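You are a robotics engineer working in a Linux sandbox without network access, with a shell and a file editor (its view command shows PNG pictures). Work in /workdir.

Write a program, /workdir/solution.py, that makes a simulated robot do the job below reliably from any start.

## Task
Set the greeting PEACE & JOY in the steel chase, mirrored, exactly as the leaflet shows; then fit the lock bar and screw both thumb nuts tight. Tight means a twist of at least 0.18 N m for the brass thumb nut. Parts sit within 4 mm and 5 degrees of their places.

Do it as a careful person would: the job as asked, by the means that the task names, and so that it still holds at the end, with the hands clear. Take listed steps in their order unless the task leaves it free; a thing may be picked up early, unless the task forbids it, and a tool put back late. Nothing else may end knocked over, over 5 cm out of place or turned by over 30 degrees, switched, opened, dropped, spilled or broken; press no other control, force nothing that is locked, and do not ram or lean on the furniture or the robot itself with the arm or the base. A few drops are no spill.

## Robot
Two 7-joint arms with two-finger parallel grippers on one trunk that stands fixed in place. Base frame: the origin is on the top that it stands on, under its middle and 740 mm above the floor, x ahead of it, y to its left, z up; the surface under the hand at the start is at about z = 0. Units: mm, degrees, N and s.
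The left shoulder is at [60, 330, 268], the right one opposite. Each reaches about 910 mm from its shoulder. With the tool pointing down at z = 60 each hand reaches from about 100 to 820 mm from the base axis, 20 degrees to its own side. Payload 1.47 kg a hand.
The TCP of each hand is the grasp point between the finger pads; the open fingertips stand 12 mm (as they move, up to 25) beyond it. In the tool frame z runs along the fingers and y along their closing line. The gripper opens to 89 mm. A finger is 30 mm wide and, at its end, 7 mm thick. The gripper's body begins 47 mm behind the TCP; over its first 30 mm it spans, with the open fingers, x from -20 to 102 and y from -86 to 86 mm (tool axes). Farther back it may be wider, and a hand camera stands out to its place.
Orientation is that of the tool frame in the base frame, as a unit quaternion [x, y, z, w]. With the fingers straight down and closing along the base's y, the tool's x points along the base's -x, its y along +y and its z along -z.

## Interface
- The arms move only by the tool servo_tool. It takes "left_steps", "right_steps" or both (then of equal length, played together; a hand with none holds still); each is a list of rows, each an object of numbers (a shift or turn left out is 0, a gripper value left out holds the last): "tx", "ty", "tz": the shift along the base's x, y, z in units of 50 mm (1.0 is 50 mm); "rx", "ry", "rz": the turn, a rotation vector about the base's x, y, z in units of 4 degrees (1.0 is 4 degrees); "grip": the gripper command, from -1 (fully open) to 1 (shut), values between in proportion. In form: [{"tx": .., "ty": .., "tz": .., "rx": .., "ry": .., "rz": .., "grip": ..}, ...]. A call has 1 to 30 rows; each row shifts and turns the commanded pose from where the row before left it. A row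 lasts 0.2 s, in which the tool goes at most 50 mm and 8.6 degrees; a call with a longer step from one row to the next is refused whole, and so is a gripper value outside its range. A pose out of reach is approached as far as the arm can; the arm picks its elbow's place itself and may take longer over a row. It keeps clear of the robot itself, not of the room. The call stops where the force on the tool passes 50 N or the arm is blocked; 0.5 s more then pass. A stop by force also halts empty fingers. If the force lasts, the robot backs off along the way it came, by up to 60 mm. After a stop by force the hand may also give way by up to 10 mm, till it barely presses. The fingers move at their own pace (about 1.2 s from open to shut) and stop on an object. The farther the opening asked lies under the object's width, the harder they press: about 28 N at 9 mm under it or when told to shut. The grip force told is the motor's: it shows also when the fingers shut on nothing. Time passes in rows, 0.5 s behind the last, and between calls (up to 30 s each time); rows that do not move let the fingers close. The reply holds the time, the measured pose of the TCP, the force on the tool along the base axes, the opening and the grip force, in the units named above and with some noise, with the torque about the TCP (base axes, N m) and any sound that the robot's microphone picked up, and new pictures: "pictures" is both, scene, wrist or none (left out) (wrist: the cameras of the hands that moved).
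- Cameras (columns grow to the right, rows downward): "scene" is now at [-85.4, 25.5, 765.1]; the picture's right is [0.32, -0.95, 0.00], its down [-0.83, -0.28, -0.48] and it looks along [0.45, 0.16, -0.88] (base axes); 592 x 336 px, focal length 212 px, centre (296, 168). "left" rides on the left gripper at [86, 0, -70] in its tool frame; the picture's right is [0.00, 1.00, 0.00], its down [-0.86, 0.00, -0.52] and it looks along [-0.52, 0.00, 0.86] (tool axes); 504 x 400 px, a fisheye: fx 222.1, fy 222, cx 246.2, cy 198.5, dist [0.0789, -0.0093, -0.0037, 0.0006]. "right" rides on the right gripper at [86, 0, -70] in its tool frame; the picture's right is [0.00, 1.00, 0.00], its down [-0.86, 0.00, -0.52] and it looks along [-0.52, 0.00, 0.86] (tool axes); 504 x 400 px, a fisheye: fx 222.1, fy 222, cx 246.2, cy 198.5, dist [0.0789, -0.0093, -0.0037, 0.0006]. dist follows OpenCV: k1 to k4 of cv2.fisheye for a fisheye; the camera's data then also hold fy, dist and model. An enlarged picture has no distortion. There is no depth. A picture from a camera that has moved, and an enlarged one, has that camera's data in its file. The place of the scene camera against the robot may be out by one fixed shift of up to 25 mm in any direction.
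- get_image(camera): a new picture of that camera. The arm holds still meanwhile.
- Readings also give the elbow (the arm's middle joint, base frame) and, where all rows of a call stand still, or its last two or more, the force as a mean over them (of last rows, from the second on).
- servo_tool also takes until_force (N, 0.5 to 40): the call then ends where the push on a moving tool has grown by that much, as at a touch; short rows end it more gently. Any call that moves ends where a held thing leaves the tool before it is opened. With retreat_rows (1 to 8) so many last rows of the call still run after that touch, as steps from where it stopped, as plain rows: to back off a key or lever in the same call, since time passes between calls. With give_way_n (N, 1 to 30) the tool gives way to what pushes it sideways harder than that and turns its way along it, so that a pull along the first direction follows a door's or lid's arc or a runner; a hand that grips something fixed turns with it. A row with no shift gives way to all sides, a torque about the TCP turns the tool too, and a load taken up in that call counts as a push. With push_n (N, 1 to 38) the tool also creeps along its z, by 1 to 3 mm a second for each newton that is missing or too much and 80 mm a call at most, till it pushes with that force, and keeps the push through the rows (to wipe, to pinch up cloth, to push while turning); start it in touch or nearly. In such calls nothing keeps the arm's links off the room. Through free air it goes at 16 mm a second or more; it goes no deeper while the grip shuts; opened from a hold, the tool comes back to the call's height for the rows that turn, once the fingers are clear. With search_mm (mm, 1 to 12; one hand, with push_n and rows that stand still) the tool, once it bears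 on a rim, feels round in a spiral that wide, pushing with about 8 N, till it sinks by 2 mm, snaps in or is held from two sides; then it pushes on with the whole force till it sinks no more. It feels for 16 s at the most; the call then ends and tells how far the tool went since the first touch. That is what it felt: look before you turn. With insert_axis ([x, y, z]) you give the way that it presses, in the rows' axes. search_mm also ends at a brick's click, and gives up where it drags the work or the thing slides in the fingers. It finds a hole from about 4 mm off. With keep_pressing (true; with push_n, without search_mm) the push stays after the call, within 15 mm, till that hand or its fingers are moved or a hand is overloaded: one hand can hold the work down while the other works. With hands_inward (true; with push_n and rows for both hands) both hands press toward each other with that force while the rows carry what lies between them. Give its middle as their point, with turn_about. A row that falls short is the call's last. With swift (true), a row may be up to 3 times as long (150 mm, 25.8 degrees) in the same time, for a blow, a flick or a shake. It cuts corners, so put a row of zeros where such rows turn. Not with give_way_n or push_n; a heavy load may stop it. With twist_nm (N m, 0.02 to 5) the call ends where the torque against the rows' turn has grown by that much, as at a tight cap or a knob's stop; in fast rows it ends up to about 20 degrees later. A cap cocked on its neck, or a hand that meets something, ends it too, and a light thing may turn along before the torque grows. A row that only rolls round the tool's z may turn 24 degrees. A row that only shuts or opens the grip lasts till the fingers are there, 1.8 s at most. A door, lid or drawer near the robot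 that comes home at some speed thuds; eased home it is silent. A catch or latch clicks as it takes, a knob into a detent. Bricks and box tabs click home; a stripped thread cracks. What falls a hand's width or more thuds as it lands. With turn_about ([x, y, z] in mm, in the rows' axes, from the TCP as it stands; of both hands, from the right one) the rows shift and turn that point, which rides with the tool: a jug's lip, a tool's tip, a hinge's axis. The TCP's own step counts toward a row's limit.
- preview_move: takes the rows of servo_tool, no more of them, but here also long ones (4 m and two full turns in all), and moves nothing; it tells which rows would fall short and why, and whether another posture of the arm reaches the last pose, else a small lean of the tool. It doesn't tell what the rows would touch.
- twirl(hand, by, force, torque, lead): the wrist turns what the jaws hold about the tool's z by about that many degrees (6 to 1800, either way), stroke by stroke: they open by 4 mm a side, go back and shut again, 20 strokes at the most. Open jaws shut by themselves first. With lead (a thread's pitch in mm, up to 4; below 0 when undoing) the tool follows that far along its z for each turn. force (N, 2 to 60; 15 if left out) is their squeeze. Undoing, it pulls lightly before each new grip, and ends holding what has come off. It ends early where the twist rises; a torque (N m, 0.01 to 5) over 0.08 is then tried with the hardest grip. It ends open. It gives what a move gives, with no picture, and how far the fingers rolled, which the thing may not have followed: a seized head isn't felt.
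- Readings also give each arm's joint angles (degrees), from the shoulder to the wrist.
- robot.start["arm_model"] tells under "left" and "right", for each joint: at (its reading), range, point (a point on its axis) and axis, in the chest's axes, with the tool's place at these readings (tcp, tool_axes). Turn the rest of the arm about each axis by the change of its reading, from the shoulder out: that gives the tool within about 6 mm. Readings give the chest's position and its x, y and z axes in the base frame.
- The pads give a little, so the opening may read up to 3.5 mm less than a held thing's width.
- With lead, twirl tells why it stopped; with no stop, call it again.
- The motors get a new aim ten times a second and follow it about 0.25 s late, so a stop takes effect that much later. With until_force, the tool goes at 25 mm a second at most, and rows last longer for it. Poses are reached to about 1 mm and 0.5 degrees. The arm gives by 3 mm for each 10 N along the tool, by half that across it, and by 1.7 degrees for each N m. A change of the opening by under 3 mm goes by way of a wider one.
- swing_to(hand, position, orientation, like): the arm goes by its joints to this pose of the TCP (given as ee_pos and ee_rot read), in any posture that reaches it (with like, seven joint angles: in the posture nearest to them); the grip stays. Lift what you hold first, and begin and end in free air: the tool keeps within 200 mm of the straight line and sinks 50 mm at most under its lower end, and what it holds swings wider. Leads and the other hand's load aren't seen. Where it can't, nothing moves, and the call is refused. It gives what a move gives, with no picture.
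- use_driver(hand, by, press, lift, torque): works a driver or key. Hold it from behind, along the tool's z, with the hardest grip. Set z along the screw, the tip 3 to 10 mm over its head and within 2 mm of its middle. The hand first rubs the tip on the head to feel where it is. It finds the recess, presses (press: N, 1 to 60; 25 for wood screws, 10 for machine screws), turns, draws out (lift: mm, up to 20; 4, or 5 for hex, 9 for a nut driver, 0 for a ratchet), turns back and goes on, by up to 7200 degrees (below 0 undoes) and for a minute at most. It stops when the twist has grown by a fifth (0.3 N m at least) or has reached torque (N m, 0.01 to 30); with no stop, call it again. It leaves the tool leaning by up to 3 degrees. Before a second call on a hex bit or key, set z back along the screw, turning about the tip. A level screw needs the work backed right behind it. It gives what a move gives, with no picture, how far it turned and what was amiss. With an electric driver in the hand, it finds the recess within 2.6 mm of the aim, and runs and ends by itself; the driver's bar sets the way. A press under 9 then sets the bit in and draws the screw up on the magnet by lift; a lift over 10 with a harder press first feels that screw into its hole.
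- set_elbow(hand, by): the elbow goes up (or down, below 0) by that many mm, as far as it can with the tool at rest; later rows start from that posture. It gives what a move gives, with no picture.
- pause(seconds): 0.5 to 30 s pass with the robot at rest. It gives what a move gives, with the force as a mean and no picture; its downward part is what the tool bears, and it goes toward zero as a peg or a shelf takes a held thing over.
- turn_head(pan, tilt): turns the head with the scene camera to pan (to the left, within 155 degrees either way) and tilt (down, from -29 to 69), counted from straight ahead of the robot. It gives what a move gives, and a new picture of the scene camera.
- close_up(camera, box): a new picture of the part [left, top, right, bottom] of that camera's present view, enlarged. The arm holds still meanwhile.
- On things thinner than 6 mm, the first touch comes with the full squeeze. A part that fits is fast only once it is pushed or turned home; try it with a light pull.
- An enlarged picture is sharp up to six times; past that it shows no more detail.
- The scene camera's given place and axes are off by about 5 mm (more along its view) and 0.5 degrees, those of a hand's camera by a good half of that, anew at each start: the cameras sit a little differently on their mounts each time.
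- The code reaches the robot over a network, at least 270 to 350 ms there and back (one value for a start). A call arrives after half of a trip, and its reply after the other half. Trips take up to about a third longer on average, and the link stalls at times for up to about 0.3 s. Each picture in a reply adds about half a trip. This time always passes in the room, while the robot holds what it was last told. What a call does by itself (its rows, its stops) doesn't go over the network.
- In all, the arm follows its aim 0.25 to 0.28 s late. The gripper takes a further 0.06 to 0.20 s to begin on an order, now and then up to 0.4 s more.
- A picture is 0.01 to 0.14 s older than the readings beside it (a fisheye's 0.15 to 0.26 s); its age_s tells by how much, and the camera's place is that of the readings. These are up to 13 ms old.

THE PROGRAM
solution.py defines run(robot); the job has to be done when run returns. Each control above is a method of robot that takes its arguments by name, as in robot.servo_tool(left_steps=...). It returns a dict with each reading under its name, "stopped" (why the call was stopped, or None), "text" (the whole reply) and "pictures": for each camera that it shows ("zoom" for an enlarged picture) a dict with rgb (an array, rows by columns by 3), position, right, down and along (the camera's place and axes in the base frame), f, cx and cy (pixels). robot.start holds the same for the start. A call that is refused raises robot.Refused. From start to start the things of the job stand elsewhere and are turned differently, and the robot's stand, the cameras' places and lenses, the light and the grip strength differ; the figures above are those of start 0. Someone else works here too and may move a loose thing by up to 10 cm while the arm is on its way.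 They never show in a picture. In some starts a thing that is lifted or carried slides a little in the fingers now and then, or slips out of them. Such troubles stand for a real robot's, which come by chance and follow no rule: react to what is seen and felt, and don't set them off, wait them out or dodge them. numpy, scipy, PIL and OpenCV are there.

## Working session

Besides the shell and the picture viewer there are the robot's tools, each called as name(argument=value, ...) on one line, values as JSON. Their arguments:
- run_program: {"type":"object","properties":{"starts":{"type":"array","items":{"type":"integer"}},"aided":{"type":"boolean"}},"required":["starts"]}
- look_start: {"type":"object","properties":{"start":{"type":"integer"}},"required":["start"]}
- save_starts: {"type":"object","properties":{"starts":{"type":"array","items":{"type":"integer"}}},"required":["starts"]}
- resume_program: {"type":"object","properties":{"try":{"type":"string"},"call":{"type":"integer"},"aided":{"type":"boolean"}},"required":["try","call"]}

Start 0 reads:
time: 0.0
left_ee_pos: [350.0, 536.4, 348.1]
left_ee_rot: [0.0, 1.0, 0.0, 0.0]
left_ft_force: [0.0, -0.1, 0.0]
left_torque: [0.01, -0.01, -0.03]
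left_gripper_width: 88.8
left_grip_force: 0.0
left_joint angles: [-47.7, -23.9, 9.6, 120.1, 3.9, 83.5, 140.7]
left_elbow: [16.7, 272.7, 556.4]
right_ee_pos: [383.8, 78.0, 303.7]
right_ee_rot: [0.0, 1.0, 0.0, 0.0]
right_ft_force: [0.4, 0.5, 0.1]
right_torque: [0.05, 0.02, 0.03]
right_gripper_width: 88.9
right_grip_force: 0.1
right_joint angles: [45.5, 8.2, 6.6, 94.6, -1.0, 77.3, -127.8]
right_elbow: [123.0, -260.7, 551.1]
chest position: [0.1, -0.1, 267.9]
chest axes: [[1.0, 0.0, 0.0], [0.0, 1.0, 0.0], [0.0, 0.0, 1.0]]
head pan, tilt: [18.9, 61.3]
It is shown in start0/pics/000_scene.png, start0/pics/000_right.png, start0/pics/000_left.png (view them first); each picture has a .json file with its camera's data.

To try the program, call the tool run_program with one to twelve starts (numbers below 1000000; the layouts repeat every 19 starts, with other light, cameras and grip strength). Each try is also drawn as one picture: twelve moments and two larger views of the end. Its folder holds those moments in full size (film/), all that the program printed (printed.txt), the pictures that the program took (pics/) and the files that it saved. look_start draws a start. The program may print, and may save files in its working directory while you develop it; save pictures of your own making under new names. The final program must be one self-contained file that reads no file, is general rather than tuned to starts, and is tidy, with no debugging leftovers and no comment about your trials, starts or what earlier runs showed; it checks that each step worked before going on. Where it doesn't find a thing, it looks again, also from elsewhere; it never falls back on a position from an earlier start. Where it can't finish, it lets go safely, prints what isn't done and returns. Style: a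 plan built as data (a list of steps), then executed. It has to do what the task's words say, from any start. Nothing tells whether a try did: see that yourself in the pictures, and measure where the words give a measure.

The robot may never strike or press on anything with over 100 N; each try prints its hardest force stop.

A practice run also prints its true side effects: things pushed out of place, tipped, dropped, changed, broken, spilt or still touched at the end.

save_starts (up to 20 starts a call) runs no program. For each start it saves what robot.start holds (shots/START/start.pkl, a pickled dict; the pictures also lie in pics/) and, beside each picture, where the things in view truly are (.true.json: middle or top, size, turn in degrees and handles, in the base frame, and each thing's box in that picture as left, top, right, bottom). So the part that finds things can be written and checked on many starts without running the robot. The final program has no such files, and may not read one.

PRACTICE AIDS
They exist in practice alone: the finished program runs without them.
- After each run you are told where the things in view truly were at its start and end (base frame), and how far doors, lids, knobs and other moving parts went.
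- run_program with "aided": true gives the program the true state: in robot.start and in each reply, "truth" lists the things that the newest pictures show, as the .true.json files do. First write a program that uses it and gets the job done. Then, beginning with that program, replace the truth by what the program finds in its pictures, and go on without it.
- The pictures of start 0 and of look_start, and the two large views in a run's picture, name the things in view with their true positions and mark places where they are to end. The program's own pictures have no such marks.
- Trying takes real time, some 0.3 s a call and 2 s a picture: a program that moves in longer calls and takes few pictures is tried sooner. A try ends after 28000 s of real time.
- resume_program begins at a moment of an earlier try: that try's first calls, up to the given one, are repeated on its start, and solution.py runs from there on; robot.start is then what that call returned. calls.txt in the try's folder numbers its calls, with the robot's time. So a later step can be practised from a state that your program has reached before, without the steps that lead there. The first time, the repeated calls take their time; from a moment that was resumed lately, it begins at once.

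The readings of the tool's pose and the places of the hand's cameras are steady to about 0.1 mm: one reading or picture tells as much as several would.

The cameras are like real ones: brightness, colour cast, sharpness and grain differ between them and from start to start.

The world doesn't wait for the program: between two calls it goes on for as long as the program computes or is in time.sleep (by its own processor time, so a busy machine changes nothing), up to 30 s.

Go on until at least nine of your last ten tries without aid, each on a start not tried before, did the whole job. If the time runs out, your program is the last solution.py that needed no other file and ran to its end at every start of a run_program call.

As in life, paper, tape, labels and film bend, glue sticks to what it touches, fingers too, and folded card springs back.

```bash
cd /workdir && ls -laR . | head -50 && cat start0/pics/*.json; nproc; free -g; python3 -V
```

```text
.:
total 16
drwxr-xr-x  4 agent agent 4096 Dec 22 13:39 .
drwxr-xr-x 22 root  root  4096 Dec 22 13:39 ..
drwxr-xr-x  2 agent agent 4096 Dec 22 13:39 pics
drwxr-xr-x  3 agent agent 4096 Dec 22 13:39 start0

./pics:
total 8
drwxr-xr-x 2 agent agent 4096 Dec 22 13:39 .
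drwxr-xr-x 4 agent agent 4096 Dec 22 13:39 ..

./start0:
total 12
drwxr-xr-x 3 agent agent 4096 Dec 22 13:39 .
drwxr-xr-x 4 agent agent 4096 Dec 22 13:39 ..
drwxr-xr-x 2 agent agent 4096 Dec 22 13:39 pics

./start0/pics:
total 856
drwxr-xr-x 2 agent agent   4096 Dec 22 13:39 .
drwxr-xr-x 3 agent agent   4096 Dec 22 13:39 ..
-rw-r--r-- 1 agent agent    268 Jan  1  1970 000_left.json
-rw-r--r-- 1 agent agent 254103 Jan  1  1970 000_left.png
-rw-r--r-- 1 agent agent    268 Jan  1  1970 000_right.json
-rw-r--r-- 1 agent agent 314545 Jan  1  1970 000_right.png
-rw-r--r-- 1 agent agent    193 Jan  1  1970 000_scene.json
-rw-r--r-- 1 agent agent 279474 Jan  1  1970 000_scene.png
{"position": [264.0, 536.4, 417.6], "right": [0.0003, 1.0, 0.001], "down": [0.8561, -0.0008, 0.5168], "along": [0.5168, 0.0007, -0.8561], "f": 222.1, "cx": 246.2, "cy": 198.5, "fy": 222.0, "dist": [0.0789, -0.0093, -0.0037, 0.0006], "model": "fisheye", "age_s": 0.169}{"position": [298.7, 78.4, 373.9], "right": [0.0002, 1.0, 0.0011], "down": [0.8559, -0.0007, 0.5171], "along": [0.5171, 0.0008, -0.8559], "f": 222.1, "cx": 246.2, "cy": 198.5, "fy": 222.0, "dist": [0.0789, -0.0093, -0.0037, 0.0006], "model": "fisheye", "age_s": 0.242}{"position": [-85.4, 25.5, 765.1], "right": [0.3241, -0.946, 0.0], "down": [-0.8295, -0.2842, -0.4808], "along": [0.4548, 0.1558, -0.8768], "f": 211.7, "cx": 296.0, "cy": 168.0, "age_s": 0.034}2
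               total        used        free      shared  buff/cache   available
Mem:               3           0           3           0           0           3
Swap:              0           0           0
Python 3.13.15
```

View /workdir/start0/pics/000_scene.png

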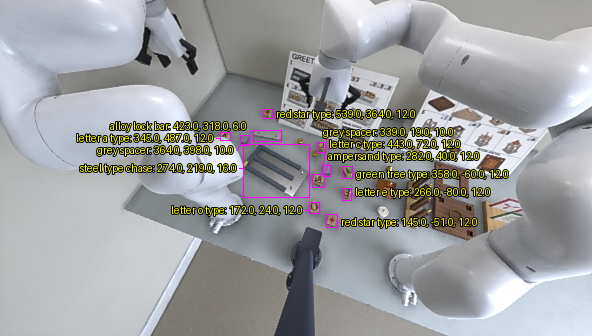

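View /workdir/start0/pics/000_right.png

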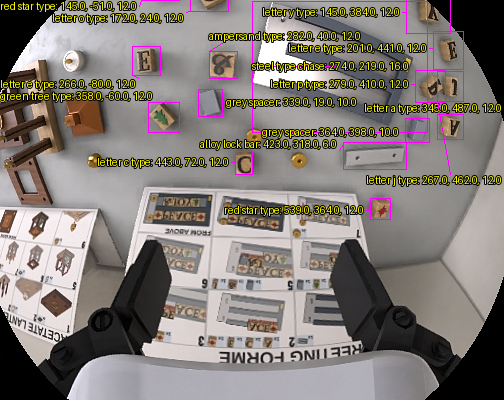

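View /workdir/start0/pics/000_left.png

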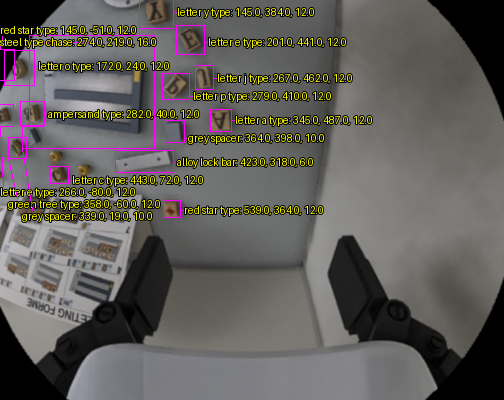

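save_starts(starts=[0,1,2,3,4,5,6,7,8,9,10,11,12,13,14,15,16,17,18,19])

```text
shots/0: start.pkl, pics/000_scene.true.json, pics/000_right.true.json, pics/000_left.true.json
shots/1: start.pkl, pics/000_scene.true.json, pics/000_right.true.json, pics/000_left.true.json
shots/2: start.pkl, pics/000_scene.true.json, pics/000_right.true.json, pics/000_left.true.json
shots/3: start.pkl, pics/000_scene.true.json, pics/000_right.true.json, pics/000_left.true.json
shots/4: start.pkl, pics/000_scene.true.json, pics/000_right.true.json, pics/000_left.true.json
shots/5: start.pkl, pics/000_scene.true.json, pics/000_right.true.json, pics/000_left.true.json
shots/6: start.pkl, pics/000_scene.true.json, pics/000_right.true.json, pics/000_left.true.json
shots/7: start.pkl, pics/000_scene.true.json, pics/000_right.true.json, pics/000_left.true.json
shots/8: start.pkl, pics/000_scene.true.json, pics/000_right.true.json, pics/000_left.true.json
shots/9: start.pkl, pics/000_scene.true.json, pics/000_right.true.json, pics/000_left.true.json
shots/10: start.pkl, pics/000_scene.true.json, pics/000_right.true.json, pics/000_left.true.json
shots/11: start.pkl, pics/000_scene.true.json, pics/000_right.true.json, pics/000_left.true.json
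shots/12: start.pkl, pics/000_scene.true.json, pics/000_right.true.json, pics/000_left.true.json
shots/13: start.pkl, pics/000_scene.true.json, pics/000_right.true.json, pics/000_left.true.json
shots/14: start.pkl, pics/000_scene.true.json, pics/000_right.true.json, pics/000_left.true.json
shots/15: start.pkl, pics/000_scene.true.json, pics/000_right.true.json, pics/000_left.true.json
shots/16: start.pkl, pics/000_scene.true.json, pics/000_right.true.json, pics/000_left.true.json
shots/17: start.pkl, pics/000_scene.true.json, pics/000_right.true.json, pics/000_left.true.json
shots/18: start.pkl, pics/000_scene.true.json, pics/000_right.true.json, pics/000_left.true.json
shots/19: start.pkl, pics/000_scene.true.json, pics/000_right.true.json, pics/000_left.true.json
```

```bash
cd /workdir && ls shots/0 shots/0/pics; cat shots/0/pics/000_scene.true.json; echo; cat shots/0/pics/000_right.true.json; python3 -c "
import pickle
d=pickle.load(open('shots/0/start.pkl','rb'))
for k,v in d.items():
    if k!='pictures': print(k,':',v)
print({k:list(v.keys()) for k,v in d['pictures'].items()})
"; pip list 2>/dev/null
```

```text
shots/0:
pics
start.pkl

shots/0/pics:
000_left.json
000_left.png
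000_left.true.json
000_right.json
000_right.png
000_right.true.json
000_scene.json
000_scene.png
000_scene.true.json
{"time_s": 0.0, "things": [{"name": "steel type chase", "centre": [274.0, 219.0, 16.0], "size": [246.0, 128.0, 32.0], "yaw": -103.0, "tilt": 0, "foot_top_z": [0.0, 32.0], "box": [243, 144, 309, 197]}, {"name": "red star type", "centre": [145.0, -51.0, 12.0], "size": [30.0, 36.0, 23.0], "yaw": -89.0, "tilt": 0, "foot_top_z": [0.0, 23.0], "box": [326, 214, 337, 227]}, {"name": "letter e type", "centre": [201.0, 441.0, 12.0], "size": [23.0, 36.0, 23.0], "yaw": -65.0, "tilt": 0, "foot_top_z": [0.0, 23.0]}, {"name": "letter c type", "centre": [443.0, 72.0, 12.0], "size": [27.0, 36.0, 23.0], "yaw": -87.0, "tilt": 0, "foot_top_z": [0.0, 23.0], "box": [317, 142, 325, 152]}, {"name": "letter a type", "centre": [345.0, 487.0, 12.0], "size": [33.0, 36.0, 23.0], "yaw": -87.0, "tilt": 0, "foot_top_z": [0.0, 23.0], "box": [220, 132, 230, 140]}, {"name": "letter e type", "centre": [266.0, -80.0, 12.0], "size": [23.0, 36.0, 23.0], "yaw": -91.0, "tilt": 0, "foot_top_z": [0.0, 23.0], "box": [342, 188, 351, 200]}, {"name": "letter p type", "centre": [279.0, 410.0, 12.0], "size": [25.0, 36.0, 23.0], "yaw": -136.0, "tilt": 0, "foot_top_z": [0.0, 23.0]}, {"name": "red star type", "centre": [539.0, 364.0, 12.0], "size": [30.0, 36.0, 23.0], "yaw": -92.0, "tilt": 0, "foot_top_z": [0.0, 23.0], "box": [263, 109, 272, 118]}, {"name": "grey spacer", "centre": [364.0, 398.0, 10.0], "size": [25.0, 36.0, 20.0], "yaw": -91.0, "tilt": 0, "foot_top_z": [0.0, 20.0], "box": [240, 135, 249, 145]}, {"name": "green tree type", "centre": [358.0, -60.0, 12.0], "size": [26.0, 36.0, 23.0], "yaw": -52.0, "tilt": 0, "foot_top_z": [0.0, 23.0], "box": [342, 166, 352, 178]}, {"name": "letter y type", "centre":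 [145.0, 384.0, 12.0], "size": [29.0, 36.0, 23.0], "yaw": -84.0, "tilt": 0, "foot_top_z": [0.0, 23.0]}, {"name": "letter o type", "centre": [172.0, 24.0, 12.0], "size": [31.0, 36.0, 23.0], "yaw": -65.0, "tilt": 0, "foot_top_z": [0.0, 23.0], "box": [309, 202, 319, 213]}, {"name": "letter j type", "centre": [267.0, 462.0, 12.0], "size": [19.0, 36.0, 23.0], "yaw": -82.0, "tilt": 0, "foot_top_z": [0.0, 23.0]}, {"name": "ampersand type", "centre": [282.0, 40.0, 12.0], "size": [35.0, 36.0, 23.0], "yaw": -96.0, "tilt": 0, "foot_top_z": [0.0, 23.0], "box": [312, 174, 324, 187]}, {"name": "grey spacer", "centre": [339.0, 19.0, 10.0], "size": [25.0, 36.0, 20.0], "yaw": -76.0, "tilt": 0, "foot_top_z": [0.0, 20.0], "box": [323, 165, 330, 176]}, {"name": "alloy lock bar", "centre": [423.0, 318.0, 6.0], "size": [28.0, 124.0, 12.0], "yaw": 7.0, "tilt": 0, "foot_top_z": [0.0, 12.0], "box": [253, 130, 281, 141]}]}
{"time_s": 0.0, "things": [{"name": "steel type chase", "centre": [274.0, 219.0, 16.0], "size": [246.0, 128.0, 32.0], "yaw": -103.0, "tilt": 0, "foot_top_z": [0.0, 32.0], "box": [252, 1, 427, 132]}, {"name": "red star type", "centre": [145.0, -51.0, 12.0], "size": [30.0, 36.0, 23.0], "yaw": -89.0, "tilt": 0, "foot_top_z": [0.0, 23.0], "box": [141, -33, 179, 0]}, {"name": "letter e type", "centre": [201.0, 441.0, 12.0], "size": [23.0, 36.0, 23.0], "yaw": -65.0, "tilt": 0, "foot_top_z": [0.0, 23.0], "box": [433, 31, 463, 69]}, {"name": "letter c type", "centre": [443.0, 72.0, 12.0], "size": [27.0, 36.0, 23.0], "yaw": -87.0, "tilt": 0, "foot_top_z": [0.0, 23.0], "box": [235, 151, 252, 174]}, {"name": "letter a type", "centre": [345.0, 487.0, 12.0], "size": [33.0, 36.0, 23.0], "yaw": -87.0, "tilt": 0, "foot_top_z": [0.0, 23.0], "box": [437, 114, 463, 139]}, {"name": "letter e type",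 "centre": [266.0, -80.0, 12.0], "size": [23.0, 36.0, 23.0], "yaw": -91.0, "tilt": 0, "foot_top_z": [0.0, 23.0], "box": [132, 46, 160, 75]}, {"name": "letter p type", "centre": [279.0, 410.0, 12.0], "size": [25.0, 36.0, 23.0], "yaw": -136.0, "tilt": 0, "foot_top_z": [0.0, 23.0], "box": [415, 70, 445, 102]}, {"name": "red star type", "centre": [539.0, 364.0, 12.0], "size": [30.0, 36.0, 23.0], "yaw": -92.0, "tilt": 0, "foot_top_z": [0.0, 23.0], "box": [370, 198, 390, 219]}, {"name": "grey spacer", "centre": [364.0, 398.0, 10.0], "size": [25.0, 36.0, 20.0], "yaw": -91.0, "tilt": 0, "foot_top_z": [0.0, 20.0], "box": [405, 118, 429, 142]}, {"name": "green tree type", "centre": [358.0, -60.0, 12.0], "size": [26.0, 36.0, 23.0], "yaw": -52.0, "tilt": 0, "foot_top_z": [0.0, 23.0], "box": [148, 102, 179, 132]}, {"name": "letter y type", "centre": [145.0, 384.0, 12.0], "size": [29.0, 36.0, 23.0], "yaw": -84.0, "tilt": 0, "foot_top_z": [0.0, 23.0], "box": [406, -10, 450, 33]}, {"name": "letter o type", "centre": [172.0, 24.0, 12.0], "size": [31.0, 36.0, 23.0], "yaw": -65.0, "tilt": 0, "foot_top_z": [0.0, 23.0], "box": [190, -24, 228, 11]}, {"name": "letter j type", "centre": [267.0, 462.0, 12.0], "size": [19.0, 36.0, 23.0], "yaw": -82.0, "tilt": 0, "foot_top_z": [0.0, 23.0], "box": [437, 71, 463, 101]}, {"name": "ampersand type", "centre": [282.0, 40.0, 12.0], "size": [35.0, 36.0, 23.0], "yaw": -96.0, "tilt": 0, "foot_top_z": [0.0, 23.0], "box": [209, 51, 237, 78]}, {"name": "grey spacer", "centre": [339.0, 19.0, 10.0], "size": [25.0, 36.0, 20.0], "yaw": -76.0, "tilt": 0, "foot_top_z": [0.0, 20.0], "box": [198, 89, 222, 116]}, {"name": "alloy lock bar", "centre": [423.0, 318.0, 6.0], "size": [28.0, 124.0, 12.0], "yaw": 7.0, "tilt": 0, "foot_top_z": [0.0, 12.0], "box": [343, 142, 406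, 169]}]}stopped : None
text : time: 0.0
left_ee_pos: [350.0, 536.4, 348.1]
left_ee_rot: [0.0, 1.0, 0.0, 0.0]
left_ft_force: [0.0, -0.1, 0.0]
left_torque: [0.01, -0.01, -0.03]
left_gripper_width: 88.8
left_grip_force: 0.0
left_joint angles: [-47.7, -23.9, 9.6, 120.1, 3.9, 83.5, 140.7]
left_elbow: [16.7, 272.7, 556.4]
right_ee_pos: [383.8, 78.0, 303.7]
right_ee_rot: [0.0, 1.0, 0.0, 0.0]
right_ft_force: [0.4, 0.5, 0.1]
right_torque: [0.05, 0.02, 0.03]
right_gripper_width: 88.9
right_grip_force: 0.1
right_joint angles: [45.5, 8.2, 6.6, 94.6, -1.0, 77.3, -127.8]
right_elbow: [123.0, -260.7, 551.1]
chest position: [0.1, -0.1, 267.9]
chest axes: [[1.0, 0.0, 0.0], [0.0, 1.0, 0.0], [0.0, 0.0, 1.0]]
head pan, tilt: [18.9, 61.3]
time : 0.0
left_ee_pos : [350.0, 536.4, 348.1]
left_ee_rot : [0.0, 1.0, 0.0, 0.0]
left_ft_force : [0.0, -0.1, 0.0]
left_torque : [0.01, -0.01, -0.03]
left_gripper_width : 88.8
left_grip_force : 0.0
left_joint angles : [-47.7, -23.9, 9.6, 120.1, 3.9, 83.5, 140.7]
left_elbow : [16.7, 272.7, 556.4]
right_ee_pos : [383.8, 78.0, 303.7]
right_ee_rot : [0.0, 1.0, 0.0, 0.0]
right_ft_force : [0.4, 0.5, 0.1]
right_torque : [0.05, 0.02, 0.03]
right_gripper_width : 88.9
right_grip_force : 0.1
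right_joint angles : [45.5, 8.2, 6.6, 94.6, -1.0, 77.3, -127.8]
right_elbow : [123.0, -260.7, 551.1]
chest position : [0.1, -0.1, 267.9]
chest axes : [[1.0, 0.0, 0.0], [0.0, 1.0, 0.0], [0.0, 0.0, 1.0]]
head pan, tilt : [18.9, 61.3]
arm_model : {'left': {'at': [-47.66, -23.94, 9.57, 120.13, 3.88, 83.53, 140.66], 'range': [[-175.0, 175.0], [-116.0, 118.0], [-175.0, 175.0], [-3.0, 181.0], [-175.0, 175.0], [-95.0, 178.0], [-175.0, 175.0]], 'point': [[60.0, 330.0, 0.0], [60.0, 330.0, 0.0], [-20.1, 242.1, 267.8], [18.2, 271.2, 288.8], [291.5, 488.4, 327.0], [291.5, 488.4, 327.0], [350.3, 536.6, 230.0]], 'axis': [[0.0, 0.0, -1.0], [-0.7391, 0.6736, 0.0], [0.2733, 0.2999, -0.914], [-0.6266, 0.7765, 0.0674], [-0.7684, -0.6299, 0.1128], [-0.6339, 0.7734, 0.0001], [0.0002, 0.0, 1.0]], 'slides': [False, False, False, False, False, False, False], 'tcp': [350.2, 536.6, 80.2], 'tool_axes': [[-1.0, 0.0, 0.0002], [0.0, 1.0, 0.0], [-0.0002, 0.0, -1.0]]}, 'right': {'at': [45.53, 8.2, 6.56, 94.6, -0.96, 77.25, -127.76], 'range': [[-175.0, 175.0], [-116.0, 118.0], [-175.0, 175.0], [-3.0, 181.0], [-175.0, 175.0], [-95.0, 178.0], [-175.0, 175.0]], 'point': [[60.0, -330.0, 0.0], [60.0, -330.0, 0.0], [89.3, -300.2, 290.0], [121.2, -259.1, 282.6], [337.2, 17.7, 282.6], [337.2, 17.7, 282.6], [383.8, 77.8, 185.6]], 'axis': [[0.0, 0.0, 1.0], [-0.7136, 0.7005, 0.0], [0.0999, 0.1018, 0.9898], [-0.7882, 0.6152, 0.0163], [0.5973, 0.7711, -0.2206], [-0.7905, 0.6124, 0.0], [0.0, 0.0001, -1.0]], 'slides': [False, False, False, False, False, False, False], 'tcp': [383.8, 77.8, 35.8], 'tool_axes': [[-1.0, 0.0, 0.0], [0.0, 1.0, 0.0001], [0.0, 0.0001, -1.0]]}}
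{'scene': ['position', 'right', 'down', 'along', 'f', 'cx', 'cy', 'age_s', 'rgb'], 'right': ['position', 'right', 'down', 'along', 'f', 'cx', 'cy', 'fy', 'dist', 'model', 'age_s', 'rgb'], 'left': ['position', 'right', 'down', 'along', 'f', 'cx', 'cy', 'fy', 'dist', 'model', 'age_s', 'rgb']}
```

```bash
cd /workdir && mkdir -p dev && cat > dev/lay.py <<'E'
import json,pickle,numpy as np,cv2
ims=[]
for s in range(20):
    th={}
    for c in ['scene','left','right']:
        for t in json.load(open(f'shots/{s}/pics/000_{c}.true.json'))['things']:
            th[(t['name'],tuple(t['centre']))]=t
    d=pickle.load(open(f'shots/{s}/start.pkl','rb'))
    ch=[t for t in th.values() if 'chase' in t['name']]
    P=np.array([t['centre'] for t in th.values()])
    print(s,len(th),[(c['centre'],c['yaw'],c['size']) for c in ch],P.min(0),P.max(0),d['left_ee_pos'],d['right_ee_pos'],d['head pan, tilt'],d['chest position'])
    print('   ',[(t['name'].replace('letter ','').replace(' type',''),t['size'][0],t['yaw']) for t in sorted(th.values(),key=lambda t:t['name'])])
    im=np.full((400,500,3),255,np.uint8)
    def px(p): return (int(250-p[1]/3),int(330-p[0]/3))
    for t in th.values():
        a=np.radians(t['yaw']);u=np.array([np.cos(a),np.sin(a)]);v=np.array([-u[1],u[0]])
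        c=np.array(t['centre'][:2]);w,h=t['size'][:2]
        pts=[px(c+i*u*w/2+j*v*h/2) for i,j in[(-1,-1),(1,-1),(1,1),(-1,1)]]
        cv2.polylines(im,[np.array(pts)],True,(0,0,0))
    for y in(330,-330): cv2.circle(im,px((60,y)),20,(255,0,0))
    cv2.circle(im,px((0,0)),5,(255,0,0))
    for h in('left','right'): cv2.circle(im,px(d[h+'_ee_pos']),5,(0,0,255))
    cv2.putText(im,str(s),(10,30),0,1,(0,0,0))
    ims.append(im[60:380])
cv2.imwrite('dev/lay.png',np.vstack([np.hstack(ims[i*4:i*4+4]) for i in range(5)]))
ims=[cv2.imread(f'shots/{s}/pics/000_scene.png') for s in range(20)]
print([i.shape for i in ims])
ims=[cv2.resize(i,(592,336)) for i in ims]
cv2.imwrite('dev/sc.png',np.vstack([np.hstack(ims[i*3:i*3+3]) for i in range(3)]))
cv2.imwrite('dev/sc2.png',np.vstack([np.hstack(ims[i*3:i*3+3]) for i in range(3,6)]))
E
python3 dev/lay.py
```

```text
0 16 [([274.0, 219.0, 16.0], -103.0, [246.0, 128.0, 32.0])] [145. -80.   6.] [539. 487.  16.] [350.0, 536.4, 348.1] [383.8, 78.0, 303.7] [18.9, 61.3] [0.1, -0.1, 267.9]
    [('alloy lock bar', 28.0, 7.0), ('ampersand', 35.0, -96.0), ('green tree', 26.0, -52.0), ('grey spacer', 25.0, -91.0), ('grey spacer', 25.0, -76.0), ('a', 33.0, -87.0), ('c', 27.0, -87.0), ('e', 23.0, -65.0), ('e', 23.0, -91.0), ('j', 19.0, -82.0), ('o', 31.0, -65.0), ('p', 25.0, -136.0), ('y', 29.0, -84.0), ('red star', 30.0, -89.0), ('red star', 30.0, -92.0), ('steel chase', 246.0, -103.0)]
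1 16 [([242.0, 274.0, 16.0], -69.0, [246.0, 128.0, 32.0])] [159.  12.   6.] [442. 561.  16.] [366.2, 532.5, 348.3] [390.6, 29.4, 322.0] [29.4, 60.9] [0.0, 0.0, 268.0]
    [('alloy lock bar', 28.0, 11.0), ('ampersand', 35.0, -84.0), ('green tree', 26.0, -82.0), ('grey spacer', 25.0, -61.0), ('grey spacer', 25.0, -64.0), ('a', 33.0, -107.0), ('c', 27.0, -75.0), ('e', 23.0, -87.0), ('e', 23.0, -117.0), ('j', 19.0, -80.0), ('o', 31.0, -103.0), ('p', 25.0, -75.0), ('y', 29.0, -86.0), ('red star', 30.0, -109.0), ('red star', 30.0, -93.0), ('steel chase', 246.0, -69.0)]
2 16 [([252.0, 268.0, 16.0], -61.0, [246.0, 128.0, 32.0])] [127.  -9.   6.] [451. 560.  16.] [419.7, 440.0, 244.9] [504.8, 16.0, 286.0] [25.1, 61.8] [-0.0, -0.1, 268.1]
    [('alloy lock bar', 28.0, 20.0), ('ampersand', 35.0, -108.0), ('green tree', 26.0, -114.0), ('grey spacer', 25.0, -92.0), ('grey spacer', 25.0, -69.0), ('a', 33.0, -45.0), ('c', 27.0, -77.0), ('e', 23.0, -103.0), ('e', 23.0, -78.0), ('j', 19.0, -82.0), ('o', 31.0, -66.0), ('p', 25.0, -115.0), ('y', 29.0, -72.0), ('red star', 30.0, -68.0), ('red star', 30.0, -101.0), ('steel chase', 246.0, -61.0)]
3 16 [([277.0, 221.0, 16.0], -106.0, [246.0, 128.0, 32.0])] [ 98. -44.   6.] [453. 522.  16.] [359.1, 541.7, 348.2] [388.5, 50.5, 306.2] [26.1, 62.6] [0.1, -0.1, 268.0]
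    [('alloy lock bar', 28.0, -13.0), ('ampersand', 35.0, -103.0), ('green tree', 26.0, -85.0), ('grey spacer', 25.0, -105.0), ('grey spacer', 25.0, -92.0), ('a', 33.0, -80.0), ('c', 27.0, -91.0), ('e', 23.0, -96.0), ('e', 23.0, -120.0), ('j', 19.0, -106.0), ('o', 31.0, -123.0), ('p', 25.0, -67.0), ('y', 29.0, -97.0), ('red star', 30.0, -104.0), ('red star', 30.0, -63.0), ('steel chase', 246.0, -106.0)]
4 16 [([252.0, 167.0, 16.0], -84.0, [246.0, 128.0, 32.0])] [ 76. -87.   6.] [426. 455.  16.] [384.6, 484.7, 305.1] [460.1, 50.3, 263.7] [12.7, 63.5] [-0.0, -0.2, 268.1]
    [('alloy lock bar', 28.0, 2.0), ('ampersand', 35.0, -65.0), ('green tree', 26.0, -61.0), ('grey spacer', 25.0, -84.0), ('grey spacer', 25.0, -110.0), ('a', 33.0, -90.0), ('c', 27.0, -97.0), ('e', 23.0, -112.0), ('e', 23.0, -89.0), ('j', 19.0, -51.0), ('o', 31.0, -73.0), ('p', 25.0, -101.0), ('y', 29.0, -84.0), ('red star', 30.0, -84.0), ('red star', 30.0, -59.0), ('steel chase', 246.0, -84.0)]
5 16 [([304.0, 307.0, 16.0], -85.0, [246.0, 128.0, 32.0])] [82. 22.  6.] [416. 646.  16.] [65.9, 623.4, 279.1] [462.6, 3.7, 240.8] [27.0, 61.6] [0.2, -0.1, 268.1]
    [('alloy lock bar', 28.0, -7.0), ('ampersand', 35.0, -83.0), ('green tree', 26.0, -68.0), ('grey spacer', 25.0, -104.0), ('grey spacer', 25.0, -78.0), ('a', 33.0, -79.0), ('c', 27.0, -96.0), ('e', 23.0, -118.0), ('e', 23.0, -66.0), ('j', 19.0, -62.0), ('o', 31.0, -102.0), ('p', 25.0, -115.0), ('y', 29.0, -121.0), ('red star', 30.0, -135.0), ('red star', 30.0, -69.0), ('steel chase', 246.0, -85.0)]
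6 16 [([294.0, 261.0, 16.0], -92.0, [246.0, 128.0, 32.0])] [115. -21.   6.] [448. 565.  16.] [353.9, 473.8, 348.3] [461.8, 29.7, 302.7] [43.5, 65.0] [0.0, -0.1, 268.0]
    [('alloy lock bar', 28.0, 3.0), ('ampersand', 35.0, -92.0), ('green tree', 26.0, -71.0), ('grey spacer', 25.0, -61.0), ('grey spacer', 25.0, -86.0), ('a', 33.0, -51.0), ('c', 27.0, -103.0), ('e', 23.0, -104.0), ('e', 23.0, -114.0), ('j', 19.0, -91.0), ('o', 31.0, -67.0), ('p', 25.0, -120.0), ('y', 29.0, -132.0), ('red star', 30.0, -77.0), ('red star', 30.0, -124.0), ('steel chase', 246.0, -92.0)]
7 16 [([288.0, 285.0, 16.0], -89.0, [246.0, 128.0, 32.0])] [142.  11.   6.] [422. 561.  16.] [440.7, 465.4, 267.4] [388.5, 48.9, 291.8] [28.5, 60.2] [0.1, 0.0, 268.0]
    [('alloy lock bar', 28.0, -4.0), ('ampersand', 35.0, -104.0), ('green tree', 26.0, -74.0), ('grey spacer', 25.0, -108.0), ('grey spacer', 25.0, -89.0), ('a', 33.0, -76.0), ('c', 27.0, -64.0), ('e', 23.0, -103.0), ('e', 23.0, -79.0), ('j', 19.0, -67.0), ('o', 31.0, -77.0), ('p', 25.0, -83.0), ('y', 29.0, -59.0), ('red star', 30.0, -105.0), ('red star', 30.0, -77.0), ('steel chase', 246.0, -89.0)]
8 16 [([266.0, 273.0, 16.0], -92.0, [246.0, 128.0, 32.0])] [124. -24.   6.] [444. 535.  16.] [152.6, 608.6, 329.2] [385.3, 70.8, 328.4] [30.5, 61.0] [-0.0, -0.1, 268.0]
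    [('alloy lock bar', 28.0, -14.0), ('ampersand', 35.0, -97.0), ('green tree', 26.0, -105.0), ('grey spacer', 25.0, -64.0), ('grey spacer', 25.0, -93.0), ('a', 33.0, -47.0), ('c', 27.0, -104.0), ('e', 23.0, -59.0), ('e', 23.0, -126.0), ('j', 19.0, -98.0), ('o', 31.0, -119.0), ('p', 25.0, -75.0), ('y', 29.0, -86.0), ('red star', 30.0, -110.0), ('red star', 30.0, -86.0), ('steel chase', 246.0, -92.0)]
9 16 [([230.0, 274.0, 16.0], -67.0, [246.0, 128.0, 32.0])] [103.  -6.   6.] [463. 567.  16.] [390.9, 533.7, 348.3] [389.3, 42.8, 281.1] [39.1, 61.3] [0.0, 0.1, 268.1]
    [('alloy lock bar', 28.0, 4.0), ('ampersand', 35.0, -84.0), ('green tree', 26.0, -55.0), ('grey spacer', 25.0, -72.0), ('grey spacer', 25.0, -80.0), ('a', 33.0, -85.0), ('c', 27.0, -100.0), ('e', 23.0, -120.0), ('e', 23.0, -62.0), ('j', 19.0, -85.0), ('o', 31.0, -85.0), ('p', 25.0, -96.0), ('y', 29.0, -132.0), ('red star', 30.0, -124.0), ('red star', 30.0, -62.0), ('steel chase', 246.0, -67.0)]
10 16 [([229.0, 274.0, 16.0], -64.0, [246.0, 128.0, 32.0])] [143. -15.   6.] [454. 565.  16.] [431.8, 473.4, 245.7] [461.5, 35.6, 265.7] [32.6, 58.8] [0.2, -0.1, 268.2]
    [('alloy lock bar', 28.0, 4.0), ('ampersand', 35.0, -100.0), ('green tree', 26.0, -78.0), ('grey spacer', 25.0, -83.0), ('grey spacer', 25.0, -83.0), ('a', 33.0, -82.0), ('c', 27.0, -83.0), ('e', 23.0, -69.0), ('e', 23.0, -82.0), ('j', 19.0, -88.0), ('o', 31.0, -118.0), ('p', 25.0, -105.0), ('y', 29.0, -104.0), ('red star', 30.0, -90.0), ('red star', 30.0, -55.0), ('steel chase', 246.0, -64.0)]
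11 16 [([296.0, 251.0, 16.0], -95.0, [246.0, 128.0, 32.0])] [175. -34.   6.] [432. 560.  16.] [273.7, 426.6, 309.2] [453.6, 91.5, 289.4] [32.9, 61.2] [-0.2, 0.0, 267.9]
    [('alloy lock bar', 28.0, -4.0), ('ampersand', 35.0, -96.0), ('green tree', 26.0, -79.0), ('grey spacer', 25.0, -108.0), ('grey spacer', 25.0, -81.0), ('a', 33.0, -95.0), ('c', 27.0, -83.0), ('e', 23.0, -76.0), ('e', 23.0, -117.0), ('j', 19.0, -97.0), ('o', 31.0, -88.0), ('p', 25.0, -99.0), ('y', 29.0, -121.0), ('red star', 30.0, -124.0), ('red star', 30.0, -112.0), ('steel chase', 246.0, -95.0)]
12 16 [([239.0, 259.0, 16.0], -100.0, [246.0, 128.0, 32.0])] [187. -39.   6.] [465. 566.  16.] [66.2, 623.6, 288.3] [462.4, 20.3, 315.2] [45.9, 60.6] [-0.0, 0.1, 268.0]
    [('alloy lock bar', 28.0, -12.0), ('ampersand', 35.0, -73.0), ('green tree', 26.0, -54.0), ('grey spacer', 25.0, -96.0), ('grey spacer', 25.0, -89.0), ('a', 33.0, -104.0), ('c', 27.0, -89.0), ('e', 23.0, -98.0), ('e', 23.0, -73.0), ('j', 19.0, -88.0), ('o', 31.0, -79.0), ('p', 25.0, -90.0), ('y', 29.0, -105.0), ('red star', 30.0, -112.0), ('red star', 30.0, -90.0), ('steel chase', 246.0, -100.0)]
13 16 [([236.0, 255.0, 16.0], -83.0, [246.0, 128.0, 32.0])] [ 89. -26.   6.] [474. 536.  16.] [365.3, 526.5, 319.5] [384.2, 75.1, 334.4] [22.7, 61.8] [0.1, -0.1, 267.9]
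    [('alloy lock bar', 28.0, 12.0), ('ampersand', 35.0, -82.0), ('green tree', 26.0, -93.0), ('grey spacer', 25.0, -78.0), ('grey spacer', 25.0, -62.0), ('a', 33.0, -82.0), ('c', 27.0, -116.0), ('e', 23.0, -82.0), ('e', 23.0, -94.0), ('j', 19.0, -119.0), ('o', 31.0, -103.0), ('p', 25.0, -79.0), ('y', 29.0, -53.0), ('red star', 30.0, -107.0), ('red star', 30.0, -52.0), ('steel chase', 246.0, -83.0)]
14 16 [([241.0, 231.0, 16.0], -87.0, [246.0, 128.0, 32.0])] [115. -19.   6.] [497. 495.  16.] [393.6, 491.0, 346.8] [388.9, 45.1, 312.4] [21.8, 62.0] [0.2, 0.2, 268.0]
    [('alloy lock bar', 28.0, 5.0), ('ampersand', 35.0, -80.0), ('green tree', 26.0, -63.0), ('grey spacer', 25.0, -92.0), ('grey spacer', 25.0, -78.0), ('a', 33.0, -101.0), ('c', 27.0, -121.0), ('e', 23.0, -92.0), ('e', 23.0, -92.0), ('j', 19.0, -73.0), ('o', 31.0, -114.0), ('p', 25.0, -93.0), ('y', 29.0, -87.0), ('red star', 30.0, -81.0), ('red star', 30.0, -108.0), ('steel chase', 246.0, -87.0)]
15 16 [([266.0, 264.0, 16.0], -90.0, [246.0, 128.0, 32.0])] [138.   1.   6.] [452. 567.  16.] [336.1, 474.9, 348.3] [390.0, 36.0, 306.7] [26.8, 60.7] [0.0, -0.0, 268.1]
    [('alloy lock bar', 28.0, -2.0), ('ampersand', 35.0, -104.0), ('green tree', 26.0, -66.0), ('grey spacer', 25.0, -56.0), ('grey spacer', 25.0, -52.0), ('a', 33.0, -90.0), ('c', 27.0, -108.0), ('e', 23.0, -116.0), ('e', 23.0, -97.0), ('j', 19.0, -64.0), ('o', 31.0, -81.0), ('p', 25.0, -75.0), ('y', 29.0, -88.0), ('red star', 30.0, -83.0), ('red star', 30.0, -72.0), ('steel chase', 246.0, -90.0)]
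16 16 [([228.0, 281.0, 16.0], -78.0, [246.0, 128.0, 32.0])] [116. -26.   6.] [476. 547.  16.] [364.8, 452.4, 331.3] [457.7, 70.0, 243.1] [26.6, 61.7] [0.0, 0.0, 268.0]
    [('alloy lock bar', 28.0, 0.0), ('ampersand', 35.0, -102.0), ('green tree', 26.0, -93.0), ('grey spacer', 25.0, -83.0), ('grey spacer', 25.0, -80.0), ('a', 33.0, -84.0), ('c', 27.0, -93.0), ('e', 23.0, -100.0), ('e', 23.0, -76.0), ('j', 19.0, -107.0), ('o', 31.0, -104.0), ('p', 25.0, -128.0), ('y', 29.0, -78.0), ('red star', 30.0, -77.0), ('red star', 30.0, -90.0), ('steel chase', 246.0, -78.0)]
17 16 [([288.0, 255.0, 16.0], -83.0, [246.0, 128.0, 32.0])] [129. -28.   6.] [462. 563.  16.] [152.4, 608.7, 327.6] [457.3, 71.7, 254.2] [25.5, 61.5] [0.0, 0.1, 267.8]
    [('alloy lock bar', 28.0, -15.0), ('ampersand', 35.0, -94.0), ('green tree', 26.0, -56.0), ('grey spacer', 25.0, -114.0), ('grey spacer', 25.0, -81.0), ('a', 33.0, -89.0), ('c', 27.0, -83.0), ('e', 23.0, -106.0), ('e', 23.0, -102.0), ('j', 19.0, -90.0), ('o', 31.0, -134.0), ('p', 25.0, -109.0), ('y', 29.0, -98.0), ('red star', 30.0, -113.0), ('red star', 30.0, -56.0), ('steel chase', 246.0, -83.0)]
18 16 [([294.0, 270.0, 16.0], -80.0, [246.0, 128.0, 32.0])] [165. -26.   6.] [453. 551.  16.] [355.3, 533.5, 348.4] [387.6, 57.2, 311.0] [36.8, 60.7] [-0.1, -0.1, 267.9]
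    [('alloy lock bar', 28.0, -3.0), ('ampersand', 35.0, -93.0), ('green tree', 26.0, -91.0), ('grey spacer', 25.0, -96.0), ('grey spacer', 25.0, -92.0), ('a', 33.0, -97.0), ('c', 27.0, -94.0), ('e', 23.0, -94.0), ('e', 23.0, -124.0), ('j', 19.0, -116.0), ('o', 31.0, -114.0), ('p', 25.0, -94.0), ('y', 29.0, -57.0), ('red star', 30.0, -96.0), ('red star', 30.0, -99.0), ('steel chase', 246.0, -80.0)]
19 16 [([274.0, 219.0, 16.0], -103.0, [246.0, 128.0, 32.0])] [145. -80.   6.] [539. 487.  16.] [346.2, 466.0, 254.4] [462.8, 4.4, 342.5] [15.5, 61.2] [0.1, 0.0, 268.0]
    [('alloy lock bar', 28.0, 7.0), ('ampersand', 35.0, -96.0), ('green tree', 26.0, -52.0), ('grey spacer', 25.0, -91.0), ('grey spacer', 25.0, -76.0), ('a', 33.0, -87.0), ('c', 27.0, -87.0), ('e', 23.0, -65.0), ('e', 23.0, -91.0), ('j', 19.0, -82.0), ('o', 31.0, -65.0), ('p', 25.0, -136.0), ('y', 29.0, -84.0), ('red star', 30.0, -89.0), ('red star', 30.0, -92.0), ('steel chase', 246.0, -103.0)]
[(336, 592, 3), (336, 592, 3), (336, 592, 3), (336, 592, 3), (336, 592, 3), (336, 592, 3), (336, 592, 3), (336, 592, 3), (336, 592, 3), (336, 592, 3), (336, 592, 3), (336, 592, 3), (336, 592, 3), (336, 592, 3), (336, 592, 3), (336, 592, 3), (336, 592, 3), (336, 592, 3), (336, 592, 3), (336, 592, 3)]
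```

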